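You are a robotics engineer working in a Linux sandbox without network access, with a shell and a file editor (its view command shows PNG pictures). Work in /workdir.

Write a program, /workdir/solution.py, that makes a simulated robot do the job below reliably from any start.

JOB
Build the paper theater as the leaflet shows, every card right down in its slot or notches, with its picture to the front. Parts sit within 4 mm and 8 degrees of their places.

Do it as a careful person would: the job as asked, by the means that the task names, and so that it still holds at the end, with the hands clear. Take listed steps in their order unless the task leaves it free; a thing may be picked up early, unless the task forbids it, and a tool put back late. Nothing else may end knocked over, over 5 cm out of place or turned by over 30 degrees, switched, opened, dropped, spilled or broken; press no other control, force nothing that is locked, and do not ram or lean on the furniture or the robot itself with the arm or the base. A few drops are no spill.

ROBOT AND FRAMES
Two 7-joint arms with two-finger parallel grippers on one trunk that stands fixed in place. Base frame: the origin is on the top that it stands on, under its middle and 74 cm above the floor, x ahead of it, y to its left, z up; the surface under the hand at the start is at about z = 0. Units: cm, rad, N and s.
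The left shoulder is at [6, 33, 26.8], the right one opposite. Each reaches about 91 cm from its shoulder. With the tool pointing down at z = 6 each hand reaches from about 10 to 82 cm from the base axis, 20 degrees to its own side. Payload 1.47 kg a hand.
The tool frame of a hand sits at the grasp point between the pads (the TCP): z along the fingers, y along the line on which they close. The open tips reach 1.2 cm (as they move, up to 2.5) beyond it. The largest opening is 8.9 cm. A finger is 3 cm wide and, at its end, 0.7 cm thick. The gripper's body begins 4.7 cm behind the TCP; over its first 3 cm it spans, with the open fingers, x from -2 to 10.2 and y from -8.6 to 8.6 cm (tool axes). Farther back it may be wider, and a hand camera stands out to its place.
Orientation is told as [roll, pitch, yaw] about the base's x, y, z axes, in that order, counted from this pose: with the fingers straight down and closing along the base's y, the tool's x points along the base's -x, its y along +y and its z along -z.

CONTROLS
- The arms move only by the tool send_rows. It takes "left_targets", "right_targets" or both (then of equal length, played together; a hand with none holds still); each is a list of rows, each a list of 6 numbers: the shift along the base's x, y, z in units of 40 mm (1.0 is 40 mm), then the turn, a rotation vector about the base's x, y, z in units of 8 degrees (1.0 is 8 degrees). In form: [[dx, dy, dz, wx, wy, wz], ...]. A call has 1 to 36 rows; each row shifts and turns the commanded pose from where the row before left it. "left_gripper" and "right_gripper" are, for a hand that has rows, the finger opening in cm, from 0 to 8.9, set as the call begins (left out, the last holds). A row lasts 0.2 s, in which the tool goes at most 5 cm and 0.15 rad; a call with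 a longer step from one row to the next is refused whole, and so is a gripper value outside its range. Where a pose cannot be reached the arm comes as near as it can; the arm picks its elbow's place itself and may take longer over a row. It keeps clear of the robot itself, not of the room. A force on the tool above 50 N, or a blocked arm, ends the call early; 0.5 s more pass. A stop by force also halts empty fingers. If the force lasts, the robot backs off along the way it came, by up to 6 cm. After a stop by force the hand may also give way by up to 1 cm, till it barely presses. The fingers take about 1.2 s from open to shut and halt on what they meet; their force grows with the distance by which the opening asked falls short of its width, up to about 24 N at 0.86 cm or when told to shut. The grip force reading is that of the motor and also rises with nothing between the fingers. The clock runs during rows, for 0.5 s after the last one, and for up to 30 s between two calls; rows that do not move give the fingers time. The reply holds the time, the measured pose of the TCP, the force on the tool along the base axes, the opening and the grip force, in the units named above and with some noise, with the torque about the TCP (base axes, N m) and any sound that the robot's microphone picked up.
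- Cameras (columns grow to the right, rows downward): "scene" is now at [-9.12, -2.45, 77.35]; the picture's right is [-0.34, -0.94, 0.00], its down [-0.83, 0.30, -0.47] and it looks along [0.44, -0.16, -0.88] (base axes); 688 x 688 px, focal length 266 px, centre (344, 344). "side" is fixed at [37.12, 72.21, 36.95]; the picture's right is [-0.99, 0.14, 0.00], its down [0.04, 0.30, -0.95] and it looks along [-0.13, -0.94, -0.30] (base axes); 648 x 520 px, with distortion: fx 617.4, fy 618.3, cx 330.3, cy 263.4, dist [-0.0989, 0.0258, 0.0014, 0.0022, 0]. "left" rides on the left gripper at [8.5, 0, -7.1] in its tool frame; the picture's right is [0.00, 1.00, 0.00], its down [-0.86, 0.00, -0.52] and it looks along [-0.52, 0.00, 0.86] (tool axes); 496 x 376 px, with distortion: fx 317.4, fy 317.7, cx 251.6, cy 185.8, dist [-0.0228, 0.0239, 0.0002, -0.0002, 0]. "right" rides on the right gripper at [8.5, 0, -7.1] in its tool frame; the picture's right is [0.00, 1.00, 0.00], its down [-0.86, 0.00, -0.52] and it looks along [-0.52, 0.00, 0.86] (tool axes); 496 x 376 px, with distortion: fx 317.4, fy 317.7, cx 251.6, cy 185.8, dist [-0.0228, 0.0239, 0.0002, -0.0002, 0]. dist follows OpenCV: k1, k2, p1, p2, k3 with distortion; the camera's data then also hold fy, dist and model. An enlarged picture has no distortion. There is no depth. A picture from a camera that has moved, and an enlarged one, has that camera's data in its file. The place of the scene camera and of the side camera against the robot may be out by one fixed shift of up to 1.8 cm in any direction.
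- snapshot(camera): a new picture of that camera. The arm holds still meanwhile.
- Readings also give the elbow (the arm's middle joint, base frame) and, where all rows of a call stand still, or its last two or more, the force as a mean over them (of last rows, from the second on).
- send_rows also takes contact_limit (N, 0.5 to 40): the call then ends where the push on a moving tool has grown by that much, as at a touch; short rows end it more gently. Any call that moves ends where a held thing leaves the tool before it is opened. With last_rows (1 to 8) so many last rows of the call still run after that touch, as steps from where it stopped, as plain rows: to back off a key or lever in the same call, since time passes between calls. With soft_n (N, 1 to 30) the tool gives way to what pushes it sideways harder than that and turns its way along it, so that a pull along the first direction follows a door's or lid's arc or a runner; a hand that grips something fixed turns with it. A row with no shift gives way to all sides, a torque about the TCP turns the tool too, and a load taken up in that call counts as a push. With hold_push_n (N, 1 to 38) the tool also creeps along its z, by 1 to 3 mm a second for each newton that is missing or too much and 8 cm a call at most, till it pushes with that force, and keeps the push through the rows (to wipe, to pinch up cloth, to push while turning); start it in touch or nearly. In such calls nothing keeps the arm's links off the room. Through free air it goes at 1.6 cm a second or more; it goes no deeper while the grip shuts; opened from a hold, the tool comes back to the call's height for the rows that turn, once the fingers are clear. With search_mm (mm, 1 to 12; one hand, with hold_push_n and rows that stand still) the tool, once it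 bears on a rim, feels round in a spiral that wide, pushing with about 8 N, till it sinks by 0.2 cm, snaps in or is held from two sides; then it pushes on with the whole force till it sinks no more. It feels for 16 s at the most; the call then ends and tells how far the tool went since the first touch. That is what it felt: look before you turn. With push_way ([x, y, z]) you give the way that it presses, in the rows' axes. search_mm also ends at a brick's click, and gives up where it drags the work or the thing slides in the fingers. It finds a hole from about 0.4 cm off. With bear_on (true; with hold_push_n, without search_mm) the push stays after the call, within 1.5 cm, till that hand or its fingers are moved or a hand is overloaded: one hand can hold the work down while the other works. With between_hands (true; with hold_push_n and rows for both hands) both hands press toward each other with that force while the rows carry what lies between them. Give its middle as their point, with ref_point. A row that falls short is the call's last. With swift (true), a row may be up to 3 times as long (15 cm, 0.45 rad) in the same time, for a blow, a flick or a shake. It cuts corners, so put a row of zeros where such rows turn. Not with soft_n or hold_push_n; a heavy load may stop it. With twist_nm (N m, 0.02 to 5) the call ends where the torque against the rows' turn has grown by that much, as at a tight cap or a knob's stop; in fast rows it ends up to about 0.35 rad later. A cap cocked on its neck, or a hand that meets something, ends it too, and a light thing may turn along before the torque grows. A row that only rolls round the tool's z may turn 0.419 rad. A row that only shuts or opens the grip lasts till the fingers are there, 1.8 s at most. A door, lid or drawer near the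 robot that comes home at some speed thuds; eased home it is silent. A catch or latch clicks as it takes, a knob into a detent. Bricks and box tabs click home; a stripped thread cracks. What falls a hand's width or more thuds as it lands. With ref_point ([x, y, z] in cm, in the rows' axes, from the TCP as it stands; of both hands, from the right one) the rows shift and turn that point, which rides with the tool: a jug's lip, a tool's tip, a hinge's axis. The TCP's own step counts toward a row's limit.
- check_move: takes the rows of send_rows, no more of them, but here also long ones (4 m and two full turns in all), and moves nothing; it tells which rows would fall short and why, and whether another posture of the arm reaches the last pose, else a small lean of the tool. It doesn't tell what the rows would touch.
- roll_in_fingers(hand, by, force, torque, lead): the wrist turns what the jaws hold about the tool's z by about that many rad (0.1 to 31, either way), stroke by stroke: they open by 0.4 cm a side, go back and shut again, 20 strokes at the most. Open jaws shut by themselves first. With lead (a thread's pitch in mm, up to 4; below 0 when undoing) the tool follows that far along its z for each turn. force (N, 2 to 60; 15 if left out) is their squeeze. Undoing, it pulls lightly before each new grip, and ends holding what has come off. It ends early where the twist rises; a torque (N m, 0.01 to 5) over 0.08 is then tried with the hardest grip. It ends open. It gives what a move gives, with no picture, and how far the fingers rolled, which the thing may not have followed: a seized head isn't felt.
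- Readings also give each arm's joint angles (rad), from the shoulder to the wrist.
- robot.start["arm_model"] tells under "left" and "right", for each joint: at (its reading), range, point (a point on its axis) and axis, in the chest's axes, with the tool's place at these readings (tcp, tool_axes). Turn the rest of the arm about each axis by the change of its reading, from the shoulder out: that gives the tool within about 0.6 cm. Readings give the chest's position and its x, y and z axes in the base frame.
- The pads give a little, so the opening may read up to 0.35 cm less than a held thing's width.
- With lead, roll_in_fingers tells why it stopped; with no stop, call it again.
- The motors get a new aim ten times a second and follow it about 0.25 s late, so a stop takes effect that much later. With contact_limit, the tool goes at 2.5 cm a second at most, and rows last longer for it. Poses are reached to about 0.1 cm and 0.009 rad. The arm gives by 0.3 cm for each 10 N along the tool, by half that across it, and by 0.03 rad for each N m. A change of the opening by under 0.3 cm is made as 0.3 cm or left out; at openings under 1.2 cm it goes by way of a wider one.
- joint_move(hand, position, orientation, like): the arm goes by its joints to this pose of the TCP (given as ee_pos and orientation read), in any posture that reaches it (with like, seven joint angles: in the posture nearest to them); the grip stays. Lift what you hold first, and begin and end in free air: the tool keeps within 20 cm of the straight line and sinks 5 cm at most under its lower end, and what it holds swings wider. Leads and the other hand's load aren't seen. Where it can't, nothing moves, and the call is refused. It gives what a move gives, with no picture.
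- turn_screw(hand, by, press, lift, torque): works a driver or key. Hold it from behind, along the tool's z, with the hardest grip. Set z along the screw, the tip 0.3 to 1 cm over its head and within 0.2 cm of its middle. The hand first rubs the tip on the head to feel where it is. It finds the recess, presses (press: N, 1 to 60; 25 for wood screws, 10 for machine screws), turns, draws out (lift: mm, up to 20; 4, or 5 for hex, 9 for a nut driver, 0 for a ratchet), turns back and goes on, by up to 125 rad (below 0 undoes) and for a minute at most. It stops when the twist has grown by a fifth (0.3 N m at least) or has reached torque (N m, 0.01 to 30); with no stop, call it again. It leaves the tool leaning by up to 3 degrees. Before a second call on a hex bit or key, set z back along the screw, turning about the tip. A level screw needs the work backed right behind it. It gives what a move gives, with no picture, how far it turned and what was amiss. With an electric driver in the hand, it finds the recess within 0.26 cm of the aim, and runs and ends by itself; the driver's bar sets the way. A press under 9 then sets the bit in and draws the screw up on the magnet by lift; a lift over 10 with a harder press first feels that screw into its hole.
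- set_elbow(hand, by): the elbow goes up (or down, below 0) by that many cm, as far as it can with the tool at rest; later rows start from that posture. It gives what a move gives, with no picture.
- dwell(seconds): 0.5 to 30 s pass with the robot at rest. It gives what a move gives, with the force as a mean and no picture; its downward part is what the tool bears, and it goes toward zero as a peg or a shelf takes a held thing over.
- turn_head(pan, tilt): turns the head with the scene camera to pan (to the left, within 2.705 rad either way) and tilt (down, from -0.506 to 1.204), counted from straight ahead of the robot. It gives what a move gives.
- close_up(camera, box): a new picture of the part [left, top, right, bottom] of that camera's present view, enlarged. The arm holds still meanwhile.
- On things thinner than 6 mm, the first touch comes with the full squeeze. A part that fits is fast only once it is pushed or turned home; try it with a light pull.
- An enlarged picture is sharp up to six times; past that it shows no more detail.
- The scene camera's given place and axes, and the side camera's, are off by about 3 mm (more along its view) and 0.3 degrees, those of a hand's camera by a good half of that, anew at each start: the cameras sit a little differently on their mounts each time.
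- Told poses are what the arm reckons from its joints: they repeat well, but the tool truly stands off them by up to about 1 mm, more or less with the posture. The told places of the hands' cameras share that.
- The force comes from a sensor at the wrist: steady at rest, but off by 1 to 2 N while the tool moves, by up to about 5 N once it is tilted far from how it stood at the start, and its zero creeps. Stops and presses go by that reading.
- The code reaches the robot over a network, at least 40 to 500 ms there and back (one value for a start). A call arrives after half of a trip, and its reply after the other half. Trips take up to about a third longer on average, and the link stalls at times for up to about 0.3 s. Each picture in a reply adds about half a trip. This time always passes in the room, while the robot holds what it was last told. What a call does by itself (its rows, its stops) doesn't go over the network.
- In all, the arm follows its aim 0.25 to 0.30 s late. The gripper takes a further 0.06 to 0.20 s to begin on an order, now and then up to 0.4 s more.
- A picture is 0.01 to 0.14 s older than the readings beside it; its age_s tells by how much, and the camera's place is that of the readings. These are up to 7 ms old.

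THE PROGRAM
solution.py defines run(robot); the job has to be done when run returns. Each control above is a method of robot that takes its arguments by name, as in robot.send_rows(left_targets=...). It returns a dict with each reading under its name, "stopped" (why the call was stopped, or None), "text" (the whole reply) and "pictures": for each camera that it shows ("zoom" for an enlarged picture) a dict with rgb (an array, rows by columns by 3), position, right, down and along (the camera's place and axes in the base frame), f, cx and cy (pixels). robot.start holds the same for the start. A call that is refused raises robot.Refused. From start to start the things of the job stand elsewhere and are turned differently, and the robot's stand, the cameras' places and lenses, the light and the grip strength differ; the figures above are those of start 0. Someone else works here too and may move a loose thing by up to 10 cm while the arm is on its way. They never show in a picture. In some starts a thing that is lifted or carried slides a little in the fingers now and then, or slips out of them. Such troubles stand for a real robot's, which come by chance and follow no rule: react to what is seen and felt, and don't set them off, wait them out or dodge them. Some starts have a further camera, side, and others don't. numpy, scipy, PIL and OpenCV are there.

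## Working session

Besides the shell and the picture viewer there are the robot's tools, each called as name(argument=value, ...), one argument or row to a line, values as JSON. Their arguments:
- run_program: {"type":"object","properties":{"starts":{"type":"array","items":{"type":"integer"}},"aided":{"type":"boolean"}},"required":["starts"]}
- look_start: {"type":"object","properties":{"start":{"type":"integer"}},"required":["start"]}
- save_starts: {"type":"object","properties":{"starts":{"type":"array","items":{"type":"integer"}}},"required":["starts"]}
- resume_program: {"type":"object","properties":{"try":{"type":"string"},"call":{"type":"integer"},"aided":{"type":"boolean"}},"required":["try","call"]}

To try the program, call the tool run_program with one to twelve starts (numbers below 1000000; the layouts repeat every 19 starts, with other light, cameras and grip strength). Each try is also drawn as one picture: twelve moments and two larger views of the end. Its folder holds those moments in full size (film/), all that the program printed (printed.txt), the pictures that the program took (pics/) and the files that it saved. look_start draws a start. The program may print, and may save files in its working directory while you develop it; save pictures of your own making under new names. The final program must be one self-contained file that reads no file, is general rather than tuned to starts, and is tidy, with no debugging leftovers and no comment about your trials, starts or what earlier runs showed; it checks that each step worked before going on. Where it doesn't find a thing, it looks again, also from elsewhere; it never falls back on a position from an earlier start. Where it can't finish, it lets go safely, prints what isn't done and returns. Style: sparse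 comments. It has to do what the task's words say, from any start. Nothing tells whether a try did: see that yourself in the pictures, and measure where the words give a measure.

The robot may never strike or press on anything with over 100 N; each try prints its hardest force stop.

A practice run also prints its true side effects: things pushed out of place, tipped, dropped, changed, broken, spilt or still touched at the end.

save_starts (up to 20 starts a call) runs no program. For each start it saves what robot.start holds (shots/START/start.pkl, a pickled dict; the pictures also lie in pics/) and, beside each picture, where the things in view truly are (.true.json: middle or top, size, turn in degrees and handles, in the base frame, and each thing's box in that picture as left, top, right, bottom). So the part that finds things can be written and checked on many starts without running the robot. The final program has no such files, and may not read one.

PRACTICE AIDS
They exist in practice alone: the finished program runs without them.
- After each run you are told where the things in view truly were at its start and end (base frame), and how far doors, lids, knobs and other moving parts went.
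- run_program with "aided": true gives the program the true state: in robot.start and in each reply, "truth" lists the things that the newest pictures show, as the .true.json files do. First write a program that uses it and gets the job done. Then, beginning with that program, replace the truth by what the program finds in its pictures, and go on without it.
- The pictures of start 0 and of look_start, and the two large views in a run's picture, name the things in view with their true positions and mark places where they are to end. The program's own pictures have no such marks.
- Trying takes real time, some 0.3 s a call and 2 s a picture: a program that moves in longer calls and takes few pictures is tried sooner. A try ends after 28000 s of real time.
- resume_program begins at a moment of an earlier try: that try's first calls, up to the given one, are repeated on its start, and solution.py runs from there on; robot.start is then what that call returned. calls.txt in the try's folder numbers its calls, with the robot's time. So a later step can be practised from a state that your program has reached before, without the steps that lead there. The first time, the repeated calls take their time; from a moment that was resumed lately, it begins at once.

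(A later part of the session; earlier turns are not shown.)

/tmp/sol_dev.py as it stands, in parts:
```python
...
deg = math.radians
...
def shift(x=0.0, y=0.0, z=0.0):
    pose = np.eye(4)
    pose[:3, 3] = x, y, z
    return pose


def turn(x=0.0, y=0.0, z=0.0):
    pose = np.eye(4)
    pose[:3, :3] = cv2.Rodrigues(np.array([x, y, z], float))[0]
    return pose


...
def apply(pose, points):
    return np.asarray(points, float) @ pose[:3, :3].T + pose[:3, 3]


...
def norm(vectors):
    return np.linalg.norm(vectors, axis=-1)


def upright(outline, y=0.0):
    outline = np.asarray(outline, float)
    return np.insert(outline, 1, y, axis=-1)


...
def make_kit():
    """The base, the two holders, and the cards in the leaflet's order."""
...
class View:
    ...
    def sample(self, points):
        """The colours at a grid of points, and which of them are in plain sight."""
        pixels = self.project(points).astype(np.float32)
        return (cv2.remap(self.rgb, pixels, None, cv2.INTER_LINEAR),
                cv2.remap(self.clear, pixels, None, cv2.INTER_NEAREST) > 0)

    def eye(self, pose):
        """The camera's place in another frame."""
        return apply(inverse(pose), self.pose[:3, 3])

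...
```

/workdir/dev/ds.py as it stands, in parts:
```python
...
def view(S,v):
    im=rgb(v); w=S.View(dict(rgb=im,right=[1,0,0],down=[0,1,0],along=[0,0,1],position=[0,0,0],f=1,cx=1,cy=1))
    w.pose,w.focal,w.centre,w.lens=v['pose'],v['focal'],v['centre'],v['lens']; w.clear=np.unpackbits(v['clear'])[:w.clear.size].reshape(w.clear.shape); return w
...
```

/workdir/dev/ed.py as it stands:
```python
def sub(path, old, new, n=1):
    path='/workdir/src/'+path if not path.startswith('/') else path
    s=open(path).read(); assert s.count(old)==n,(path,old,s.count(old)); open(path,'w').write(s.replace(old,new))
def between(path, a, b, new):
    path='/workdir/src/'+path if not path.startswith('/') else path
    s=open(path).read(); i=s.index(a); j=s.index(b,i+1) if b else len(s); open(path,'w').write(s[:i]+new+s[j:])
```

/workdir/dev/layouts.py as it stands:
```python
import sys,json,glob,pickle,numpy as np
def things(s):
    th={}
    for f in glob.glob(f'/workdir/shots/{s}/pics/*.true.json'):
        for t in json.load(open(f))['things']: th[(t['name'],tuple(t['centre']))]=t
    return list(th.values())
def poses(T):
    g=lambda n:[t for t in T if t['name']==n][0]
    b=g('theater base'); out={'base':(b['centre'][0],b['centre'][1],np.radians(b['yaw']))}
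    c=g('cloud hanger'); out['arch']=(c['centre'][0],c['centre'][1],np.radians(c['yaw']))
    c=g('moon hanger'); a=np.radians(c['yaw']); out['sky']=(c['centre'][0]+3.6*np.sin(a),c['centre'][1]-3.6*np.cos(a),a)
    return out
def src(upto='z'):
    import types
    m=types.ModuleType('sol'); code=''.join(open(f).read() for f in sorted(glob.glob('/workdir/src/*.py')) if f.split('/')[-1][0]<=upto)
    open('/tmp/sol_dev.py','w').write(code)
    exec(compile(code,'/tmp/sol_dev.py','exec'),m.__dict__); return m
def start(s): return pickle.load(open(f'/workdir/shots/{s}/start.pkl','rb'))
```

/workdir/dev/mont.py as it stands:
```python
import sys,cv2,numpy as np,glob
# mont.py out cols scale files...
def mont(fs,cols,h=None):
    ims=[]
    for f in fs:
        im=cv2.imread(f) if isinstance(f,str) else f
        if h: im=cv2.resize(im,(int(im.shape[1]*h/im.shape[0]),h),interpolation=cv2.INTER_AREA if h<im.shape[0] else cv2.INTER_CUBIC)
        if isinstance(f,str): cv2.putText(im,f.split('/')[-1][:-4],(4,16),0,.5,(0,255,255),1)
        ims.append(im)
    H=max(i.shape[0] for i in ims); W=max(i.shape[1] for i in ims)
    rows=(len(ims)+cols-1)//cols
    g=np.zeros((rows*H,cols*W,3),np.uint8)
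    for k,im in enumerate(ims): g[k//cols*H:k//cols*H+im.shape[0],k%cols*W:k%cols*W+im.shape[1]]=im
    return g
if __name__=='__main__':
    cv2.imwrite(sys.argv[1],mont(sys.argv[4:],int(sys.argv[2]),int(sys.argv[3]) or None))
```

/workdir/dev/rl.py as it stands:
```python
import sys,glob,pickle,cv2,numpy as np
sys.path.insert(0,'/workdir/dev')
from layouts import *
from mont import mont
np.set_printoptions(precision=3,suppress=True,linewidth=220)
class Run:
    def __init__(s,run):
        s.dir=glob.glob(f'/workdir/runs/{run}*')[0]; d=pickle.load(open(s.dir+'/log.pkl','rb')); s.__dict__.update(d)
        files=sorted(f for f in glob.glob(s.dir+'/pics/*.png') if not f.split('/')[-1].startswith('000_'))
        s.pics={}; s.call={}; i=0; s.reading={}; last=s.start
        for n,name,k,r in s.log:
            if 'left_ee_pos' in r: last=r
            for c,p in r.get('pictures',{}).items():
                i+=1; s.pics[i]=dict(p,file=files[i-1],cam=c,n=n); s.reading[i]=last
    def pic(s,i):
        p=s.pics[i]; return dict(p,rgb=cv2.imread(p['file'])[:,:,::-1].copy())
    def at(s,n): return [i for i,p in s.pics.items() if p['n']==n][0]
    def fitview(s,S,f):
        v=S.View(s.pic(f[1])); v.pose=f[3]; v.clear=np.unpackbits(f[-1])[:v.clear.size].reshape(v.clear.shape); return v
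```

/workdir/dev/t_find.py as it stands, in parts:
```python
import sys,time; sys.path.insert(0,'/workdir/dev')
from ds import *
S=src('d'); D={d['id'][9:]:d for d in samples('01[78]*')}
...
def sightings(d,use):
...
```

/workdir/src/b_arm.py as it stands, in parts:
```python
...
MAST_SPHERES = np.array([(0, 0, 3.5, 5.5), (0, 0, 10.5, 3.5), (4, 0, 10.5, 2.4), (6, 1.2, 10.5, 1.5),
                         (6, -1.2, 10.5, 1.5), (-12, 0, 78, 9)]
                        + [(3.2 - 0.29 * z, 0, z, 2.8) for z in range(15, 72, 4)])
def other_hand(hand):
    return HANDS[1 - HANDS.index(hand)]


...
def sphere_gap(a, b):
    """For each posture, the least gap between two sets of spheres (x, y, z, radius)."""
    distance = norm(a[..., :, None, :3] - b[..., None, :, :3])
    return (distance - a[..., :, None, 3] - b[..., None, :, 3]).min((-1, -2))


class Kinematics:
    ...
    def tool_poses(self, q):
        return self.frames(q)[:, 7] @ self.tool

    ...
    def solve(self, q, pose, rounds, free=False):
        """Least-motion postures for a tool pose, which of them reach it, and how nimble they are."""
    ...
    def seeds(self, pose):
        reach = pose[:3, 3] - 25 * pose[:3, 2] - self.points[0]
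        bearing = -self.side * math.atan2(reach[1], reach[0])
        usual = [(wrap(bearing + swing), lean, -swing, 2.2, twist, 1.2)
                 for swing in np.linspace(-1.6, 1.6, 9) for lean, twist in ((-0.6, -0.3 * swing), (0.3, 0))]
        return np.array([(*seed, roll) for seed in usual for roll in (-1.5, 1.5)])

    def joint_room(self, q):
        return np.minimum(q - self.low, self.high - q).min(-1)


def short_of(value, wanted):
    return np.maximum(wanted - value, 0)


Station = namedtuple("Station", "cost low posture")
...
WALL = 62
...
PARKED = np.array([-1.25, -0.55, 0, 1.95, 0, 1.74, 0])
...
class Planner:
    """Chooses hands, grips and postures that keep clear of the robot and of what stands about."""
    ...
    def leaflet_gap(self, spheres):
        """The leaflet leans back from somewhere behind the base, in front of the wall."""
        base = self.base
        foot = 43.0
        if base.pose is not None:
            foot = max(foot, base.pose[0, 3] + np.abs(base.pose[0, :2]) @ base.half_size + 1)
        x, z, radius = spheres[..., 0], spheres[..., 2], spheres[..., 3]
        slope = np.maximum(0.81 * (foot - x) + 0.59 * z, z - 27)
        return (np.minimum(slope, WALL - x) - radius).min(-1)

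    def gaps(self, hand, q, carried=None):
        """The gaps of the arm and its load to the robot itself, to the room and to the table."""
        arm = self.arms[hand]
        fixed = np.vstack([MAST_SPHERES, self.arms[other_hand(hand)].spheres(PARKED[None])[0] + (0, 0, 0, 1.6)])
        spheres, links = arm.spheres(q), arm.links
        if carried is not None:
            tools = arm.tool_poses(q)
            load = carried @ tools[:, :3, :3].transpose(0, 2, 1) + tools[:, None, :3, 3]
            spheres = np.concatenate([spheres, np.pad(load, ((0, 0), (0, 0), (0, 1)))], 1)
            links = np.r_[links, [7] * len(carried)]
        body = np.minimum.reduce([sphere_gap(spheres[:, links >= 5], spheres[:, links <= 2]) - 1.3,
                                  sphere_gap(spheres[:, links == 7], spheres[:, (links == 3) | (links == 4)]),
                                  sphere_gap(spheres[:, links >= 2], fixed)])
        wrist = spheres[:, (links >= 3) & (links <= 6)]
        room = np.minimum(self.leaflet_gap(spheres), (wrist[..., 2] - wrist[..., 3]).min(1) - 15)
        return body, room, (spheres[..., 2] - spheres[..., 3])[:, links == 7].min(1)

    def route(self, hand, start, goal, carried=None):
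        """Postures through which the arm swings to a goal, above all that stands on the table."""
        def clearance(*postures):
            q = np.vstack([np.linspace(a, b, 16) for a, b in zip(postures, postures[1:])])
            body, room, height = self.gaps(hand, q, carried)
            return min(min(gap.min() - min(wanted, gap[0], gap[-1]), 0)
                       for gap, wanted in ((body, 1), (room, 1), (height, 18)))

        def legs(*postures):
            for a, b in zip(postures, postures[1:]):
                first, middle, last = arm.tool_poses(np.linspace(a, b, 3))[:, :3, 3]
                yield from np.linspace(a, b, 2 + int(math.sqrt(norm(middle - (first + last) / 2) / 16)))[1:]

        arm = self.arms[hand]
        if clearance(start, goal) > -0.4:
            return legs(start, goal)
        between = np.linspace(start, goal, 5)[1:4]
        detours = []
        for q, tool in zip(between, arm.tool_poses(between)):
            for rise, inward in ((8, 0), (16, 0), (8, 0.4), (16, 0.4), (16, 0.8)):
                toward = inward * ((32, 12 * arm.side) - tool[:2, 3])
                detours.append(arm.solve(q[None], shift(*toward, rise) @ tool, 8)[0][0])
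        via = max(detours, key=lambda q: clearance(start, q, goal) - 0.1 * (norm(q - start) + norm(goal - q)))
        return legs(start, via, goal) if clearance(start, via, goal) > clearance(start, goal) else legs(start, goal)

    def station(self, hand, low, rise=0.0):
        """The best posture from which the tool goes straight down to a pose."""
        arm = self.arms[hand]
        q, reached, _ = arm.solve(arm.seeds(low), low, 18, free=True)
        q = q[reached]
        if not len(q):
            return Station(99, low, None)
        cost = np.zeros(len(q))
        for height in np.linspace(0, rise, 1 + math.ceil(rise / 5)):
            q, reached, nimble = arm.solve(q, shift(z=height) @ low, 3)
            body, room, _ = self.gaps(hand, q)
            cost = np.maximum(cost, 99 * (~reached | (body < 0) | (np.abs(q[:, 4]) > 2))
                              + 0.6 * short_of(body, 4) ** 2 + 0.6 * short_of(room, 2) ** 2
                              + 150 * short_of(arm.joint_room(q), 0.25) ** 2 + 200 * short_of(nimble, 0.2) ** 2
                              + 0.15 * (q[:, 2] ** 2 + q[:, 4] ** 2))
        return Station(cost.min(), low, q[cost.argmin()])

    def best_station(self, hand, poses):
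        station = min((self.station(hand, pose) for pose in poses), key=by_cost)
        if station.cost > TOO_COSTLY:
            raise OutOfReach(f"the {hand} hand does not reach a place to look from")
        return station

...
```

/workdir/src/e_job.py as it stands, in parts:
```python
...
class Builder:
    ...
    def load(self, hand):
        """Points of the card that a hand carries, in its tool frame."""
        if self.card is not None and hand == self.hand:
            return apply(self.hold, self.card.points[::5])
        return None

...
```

```bash
cd /workdir && export OMP_NUM_THREADS=1 OPENBLAS_NUM_THREADS=1 && cat > dev/t_face.py <<'E'
import sys,json; sys.argv=['','x']; sys.path.insert(0,'/workdir/dev')
from t_find import *
from rl import Run
C={c.name:c for c in S.make_kit()[2]}; out={}
def busy(w,card,pose,sg=None):
    grid=S.apply(pose,S.upright(np.stack(np.meshgrid(np.arange(200)/10-10,np.arange(150)/10),-1),np.sign(w.eye(pose)[1])*0.15))
    col,clear=w.sample(grid)
    if sg: clear&=sg.at(grid)[0]
    inner=cv2.erode((card.mask*clear).astype(np.uint8),np.ones((5,5)),borderValue=0)>0
    if inner.sum()<0.3*(cv2.erode(card.mask,np.ones((5,5)))>0).sum(): return None
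    col=np.log(col[inner]+8); off=col-np.median(col,0); sh=off.mean(1); ch=S.norm(off-sh[:,None])
    return np.r_[np.percentile(ch,[85,93]),np.percentile(np.abs(sh),[85,93]),np.percentile(np.hypot(ch,0.25*sh),[90])]
nm=lambda c:c.name.replace('left ','').replace('right ','')[:6]
for f in sorted(glob.glob('/workdir/runs/01[78]*/log.pkl')):
    R=Run(f.split('/')[-2]); best={}
    for F in R.fits:
        if F[0]=='card' and F[7][1]>0.8: best[F[1]]=F
    for npic,F in best.items():
        w=R.fitview(S,F); card=C[F[2]]; pose=F[7][0]; b=busy(w,card,pose)
        if b is not None: out.setdefault((nm(card),'front' if w.eye(pose)[1]<0 else 'back'),[]).append(b)
for k in sorted(out): a=np.array(out[k])*100; print(k,len(a),(a.min(0) if k[1]=='front' else a.max(0)).round(0))
F={**pickle.load(open('/tmp/found0.pkl','rb')),**pickle.load(open('/tmp/found1.pkl','rb'))}
for key in keys:
    if key in ('3:1','20:0','28:4','31:2','31:3') or 'rail' in D[key]['card']: continue
    card,boards,sg=sightings(D[key],range(-1,7)); r={0:[],1:[]}
    for s in sg:
        e=s.view.eye(F[key]@S.shift(z=card.height/2)); b=busy(s.view,card,F[key],s) if abs(e[1])>0.45*S.norm(e) else None
        if b is not None: r[int(e[1]<0)].append(int(b[-1]*100))
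    print(key,nm(card),r[1],r[0],end=' ; ')
E
python3 dev/t_face.py
```

```text
('cloud ', 'back') 3 [ 4.  7.  6. 17.  5.]
('cloud ', 'front') 1 [19. 19. 28. 30. 20.]
('cottag', 'back') 1 [1. 1. 2. 5. 1.]
('cottag', 'front') 7 [49. 59. 30. 41. 56.]
('fence', 'back') 8 [ 1.  1.  8. 13.  3.]
('fence', 'front') 6 [42. 43. 49. 61. 45.]
('hedgeh', 'back') 2 [ 2.  3. 11. 24.  5.]
('hedgeh', 'front') 7 [25. 26. 70. 71. 33.]
('hill', 'back') 15 [3. 3. 4. 5. 3.]
('hill', 'front') 8 [28. 28. 20. 21. 29.]
('moon h', 'back') 2 [ 2.  2.  7. 19.  4.]
('moon h', 'front') 1 [15. 43. 23. 27. 43.]
('night ', 'back') 1 [2. 2. 6. 7. 3.]
('night ', 'front') 11 [24. 25. 52. 56. 29.]
('pine t', 'back') 4 [2. 2. 4. 9. 2.]
('pine t', 'front') 8 [11. 15. 12. 15. 13.]
('rail', 'back') 2 [2. 2. 4. 9. 3.]
('rail', 'front') 11 [1. 1. 3. 4. 2.]
('stage ', 'back') 7 [6. 6. 7. 8. 6.]
('stage ', 'front') 2 [39. 44. 28. 44. 44.]
('toadst', 'back') 5 [ 3.  3. 13. 27.  6.]
('toadst', 'front') 10 [49. 49. 57. 58. 51.]
3:0 toadst [] [2, 3, 4, 4] ; 3:2 moon h [] [6, 14, 12, 12] ; 21:0 hedgeh [] [1, 2, 1, 1, 1, 1, 1, 1] ; 21:1 toadst [53, 56] [6, 8] ; 21:2 fence [38, 31, 29] [8, 9] ; 21:4 moon h [13, 39, 38] [12] ; 21:5 cloud  [20, 21, 25, 22, 21, 20, 25, 19] [] ; 24:0 hill [23, 23] [19, 15] ; 24:1 pine t [7, 9] [17, 24] ; 27:0 hill [23] [12, 17] ; 27:1 hedgeh [] [2, 3, 2, 2, 3, 2] ; 27:2 toadst [9, 14] [] ; 27:3 fence [39, 39] [6, 8] ; 27:6 moon h [35, 28, 28, 32, 37, 33, 25, 26] [] ; 27:7 cloud  [] [1, 5, 3, 1, 1, 2, 1, 5] ; 28:0 hill [] [1, 1, 2, 1, 2, 1, 1, 2] ; 28:1 pine t [14, 15, 12, 15, 13, 12] [] ; 28:2 cottag [] [4, 5] ; 28:3 hedgeh [] [1, 1, 1, 1, 1, 1] ; 29:0 cottag [] [0, 2, 1, 2, 2, 2, 2, 2] ; 29:1 hedgeh [26, 20, 26, 24, 26, 22, 27] [] ; 29:2 toadst [75, 50, 54, 50, 46, 49, 50, 43] [] ; 29:3 fence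 [6, 6] [41, 41, 38] ; 29:5 moon h [19, 18] [18, 16] ; 29:6 cloud  [15, 16] [7] ; 31:0 night  [] [3, 5, 2, 2, 5, 2, 2] ; 31:1 toadst [80, 46, 38, 47, 52, 43, 41, 38] [] ; 31:5 moon h [12, 18] [11, 15] ; 31:6 cloud  [15, 14] [10, 15] ; 
```

```bash
cd /workdir && export OMP_NUM_THREADS=1 OPENBLAS_NUM_THREADS=1 && sed -n 1,45p dev/x_lift.py | cut -c1-200; python3 - <<'E'
import sys; sys.path.insert(0,'/workdir/dev')
from ed import *
f='b_arm.py'
between(f,"    def gaps(self","    def route(",'''    def gaps(self, hand, q, carried=None, terrain=None):
        """The gaps of the arm and its load to the robot itself, to the room and to the table."""
        arm = self.arms[hand]
        fixed = np.vstack([MAST_SPHERES, self.arms[other_hand(hand)].spheres(PARKED[None])[0] + (0, 0, 0, 1.6)])
        spheres, links = arm.spheres(q), arm.links
        if carried is not None:
            tools = arm.tool_poses(q)
            load = carried @ tools[:, :3, :3].transpose(0, 2, 1) + tools[:, None, :3, 3]
            spheres = np.concatenate([spheres, np.pad(load, ((0, 0), (0, 0), (0, 1)))], 1)
            links = np.r_[links, [7] * len(carried)]
        body = np.minimum.reduce([sphere_gap(spheres[:, links >= 5], spheres[:, links <= 2]) - 1.3,
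                                  sphere_gap(spheres[:, links == 7], spheres[:, (links == 3) | (links == 4)]),
                                  sphere_gap(spheres[:, links >= 2], fixed)])
        bottoms, wrist = spheres[..., 2] - spheres[..., 3], (links >= 3) & (links <= 6)
        if terrain:
            room = (bottoms - terrain.around(spheres))[:, wrist].min(1)
        else:
            room = np.minimum(self.leaflet_gap(spheres), bottoms[:, wrist].min(1) - 15)
        return body, np.minimum(room, (WALL - spheres[..., 0] - spheres[..., 3]).min(1)), bottoms[:, links == 7].min(1)

''')
sub(f,"        slope = np.maximum(0.81 * (foot - x) + 0.59 * z, z - 27)\n        return (np.minimum(slope, WALL - x) - radius).min(-1)\n","        return (np.maximum(0.81 * (foot - x) + 0.59 * z, z - 27) - radius).min(-1)\n")
sub(f,"from somewhere behind the base, in front of the wall.","from somewhere behind the base.")
between(f,"    def station(self","    def best_station(",'''    def station(self, hand, low, rise=0.0, terrain=None, onward=()):
        """The best posture from which the tool goes straight down to a pose, and on through others."""
        arm = self.arms[hand]
        lowest, reached, _ = arm.solve(arm.seeds(low), low, 18, free=True)
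        cost = np.zeros(reached.sum())
        for poses in (onward, [shift(z=height) @ low for height in np.linspace(0, rise, 1 + math.ceil(rise / 5))]):
            q = lowest[reached]
            for pose in poses:
                if not (cost < 99).any():
                    return Station(99, low, None)
                q, there, nimble = arm.solve(q, pose, 3)
                body, room, _ = self.gaps(hand, q, terrain=terrain)
                cost = np.maximum(cost, 99 * (~there | (body < 0) | (np.abs(q[:, 4]) > 2))
                                  + 0.6 * short_of(body, 4) ** 2 + 0.6 * short_of(room, 2) ** 2
                                  + 150 * short_of(arm.joint_room(q), 0.25) ** 2 + 200 * short_of(nimble, 0.2) ** 2
                                  + 0.15 * (q[:, 2] ** 2 + q[:, 4] ** 2))
        return Station(cost.min(), low, q[cost.argmin()])

''')
E
cat > /tmp/l.py <<'E'
import sys; sys.path.insert(0,'/workdir/dev')
from ds import *
S=src('d'); base,H,C=S.make_kit(); P=S.Planner(start(0),base,C)
class T:
    def __init__(s,e): s.e=e
    def around(s,p): return np.where(p[...,0]<s.e-4.5,-80,0)
ys=range(4,66,4); print('      y',' '.join('%3d'%y for y in ys))
for e in (-5.5,-14.5):
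  for phi in (0,25,-25,50,-50):
    for roll in (0,1):
        row=[]
        for y in ys:
            tool=S.shift(e-0.5,y,0.2)@S.turn(z=S.deg(phi))@S.turn(y=np.pi/2)@S.turn(z=np.pi/2+roll*np.pi)@S.shift(z=-S.TIP)
            st=P.station('left',tool@S.shift(z=-3.5),24,T(e),[tool]); row.append(min(st.cost,99))
        print(e,phi,'cam y%+d'%round(tool[1,0]),' '.join('%3d'%c for c in row))
E
python3 /tmp/l.py
```

```text
def truth_of(b, name, cam='scene'):
    if cam: b.rig.call('snapshot', camera=cam)
    ts = [t for t in b.rig.state['truth'] if t['name'].startswith(name)]
    return ts[0] if ts else None
def tline(t): return t and (t['centre'], t['yaw'], t['tilt'], t['foot_top_z'])
def lay(b, card, x, y, yaw):
    plan = b.planner.plan(card, []); b.pick(card, plan); h = plan.hand
    tool = shift(x, y, 0.35) @ turn(z=yaw) @ turn(x=-deg(50)) @ inverse(plan.hold)
    st = b.planner.station(h, tool, 14); print('lay station', st.cost)
    b.go(h, st); b.rig.line(h, [tool], 1); b.rig.fingers(h, 3)
    b.rig.line(h, [tool @ shift(z=-8)], 1); b.card = None; card.berth = None; b.rig.rise(h, 8)
    print('laid', tline(truth_of(b, card.name, h))); return h
def flat_pose(b, card, h):
    t = truth_of(b, card.name, h) or truth_of(b, card.name)
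    return shift(*t['centre']) @ turn(z=deg(t['yaw'])) @ turn(x=-np.pi / 2) @ shift(z=-card.height / 2)
def tip_of(o): return 2.45 - 1.25 * (o / 8.9) ** 2
def try_lift(b, card, h, lean, climb, way=2.5, end='top', opening=3.0, pace=0.15):
    P = flat_pose(b, card, h)
    out = P[:3, 2] * (1 if end == 'top' else -1); edge = apply(P, (card.crown, 0, card.height) if end == 'top' else (0, 0, 0)); edge[2] = 0
    F = shift(*edge) @ turn(z=math.atan2(out[1], out[0]) - np.pi / 2)   # y outward, z up
    sts = []
    for flip in (0, np.pi):
        tool = F @ shift(0, 0.6, 0.7 * math.sin(lean)) @ turn(x=-lean) @ shift(0, -opening / 2, 0) @ turn(z=flip) @ TOOL_DOWN @ shift(z=-tip_of(opening))
        sts.append(b.planner.station(h, tool, 10))
    st = min(sts, key=lambda s: s.cost); tool = st.low
    b.rig.fingers(h, opening); b.travel(h, st.posture)
    b.rig.line(h, [shift(z=0.8) @ tool], 1.5); b.rig.line(h, [shift(z=-0.5) @ tool], 0.1, 2.5)
    z = b.rig.tool(h)[2, 3] - tool[2, 3]
    t0 = shift(z=z + 0.03) @ tool; t1 = shift(*(-0.9 * out)) @ t0
    _line(b.rig, h, [t0, t1], 0.15, None, 1)
    a = tline(truth_of(b, card.name, h))
    t2 = shift(*(-way * math.cos(climb) * out + (0, 0, way * math.sin(climb)))) @ t1
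    _line(b.rig, h, [t2], pace, None, 1)
    print('LIFT', card.name, end, 'lean %.0f climb %.0f cost %.1f touch %.2f' % (math.degrees(lean), math.degrees(climb), st.cost, z), a, '->', tline(truth_of(b, card.name, h)), b.rig.state[h + '_ft_f
    _line(b.rig, h, [shift(*(1.5 * out)) @ t2, shift(z=8) @ shift(*(1.5 * out)) @ t2], 1)
_gaps = Planner.gaps
def gaps(self, hand, q, carried=None):
    a, b, c = _gaps(self, hand, q, carried); return a, b + 5, c
Planner.gaps = gaps
def _run(robot):
    b = Builder(robot); card = b.cards[4]
    h = lay(b, card, 20, -10, 0)
    for lean, climb, end in ((10, 20, 'foot'), (20, 45, 'top'), (3, 45, 'foot'), (20, 15, 'top'), (20, 30, 'foot'), (30, 30, 'top')):
        try_lift(b, card, h, deg(lean), deg(climb), end=end, way=2)
      y   4   8  12  16  20  24  28  32  36  40  44  48  52  56  60  64
-5.5 0 cam y+1   3   0   0   0   0   0   0   0   0   0   0   0   0   0   0   0
-5.5 0 cam y-1   3   0   0   0   0   0   0   0   0   0   0   0   0   0   0   0
-5.5 25 cam y+1   4   0   0   0   0   0   0   0   0   0   0   0   0   0   0   0
-5.5 25 cam y-1   4   0   0   0   0   0   0   0   0   0   0   0   0   0   0   0
-5.5 -25 cam y+1   2   0   0   0   0   0   0   0   0   0   0   0   0   0   0   0
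-5.5 -25 cam y-1   2   0   0   0   0   0   0   0   0   0   0   0   0   0   0   0
-5.5 50 cam y+1   6   2   0   0   0   0   0   0   0   0   0   0   0   0   0   0
-5.5 50 cam y-1   6   4  99  99   7   0   0   0   0   0   0   0   0   0   0   0
-5.5 -50 cam y+1   2   0   0   0   0   0   0   0   0   0   0   0   0   0   0  99
-5.5 -50 cam y-1   2   0   0   0   0   0   0   0   0   0   0   0   0   0   0  99
-14.5 0 cam y+1   0   0   0   0   0   0   0   0   0   0   0   0   0   0   0   0
-14.5 0 cam y-1   0   0   0   0   0   0   0   0   0   0   0   0   0   0   0   0
-14.5 25 cam y+1  99   1   0   0   0   0   0   0   0   0   0   0   0   0   0   0
-14.5 25 cam y-1  99   1   0   0   0   0   0   0   0   0   0   0   0   0   0   0
-14.5 -25 cam y+1   0   0   0   0   0   0   0   0   0   0   0   0   0   0  99  99
-14.5 -25 cam y-1   0   0   0   0   0   0   0   0   0   0   0   0   0   0  99  99
-14.5 50 cam y+1  99  99   0   0   0   0   0   0   0   0   0   0   0   0   0   0
-14.5 50 cam y-1  99  99   0   0   0   0   0   0   0   0   0   0   0   0   0   0
-14.5 -50 cam y+1   0   0   0   0   0   0   0   0   0   0   0   0   0   3  99  99
-14.5 -50 cam y-1   0   0   0   0   0   0   0   0   0   0   0   0   0   3  99  99
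```

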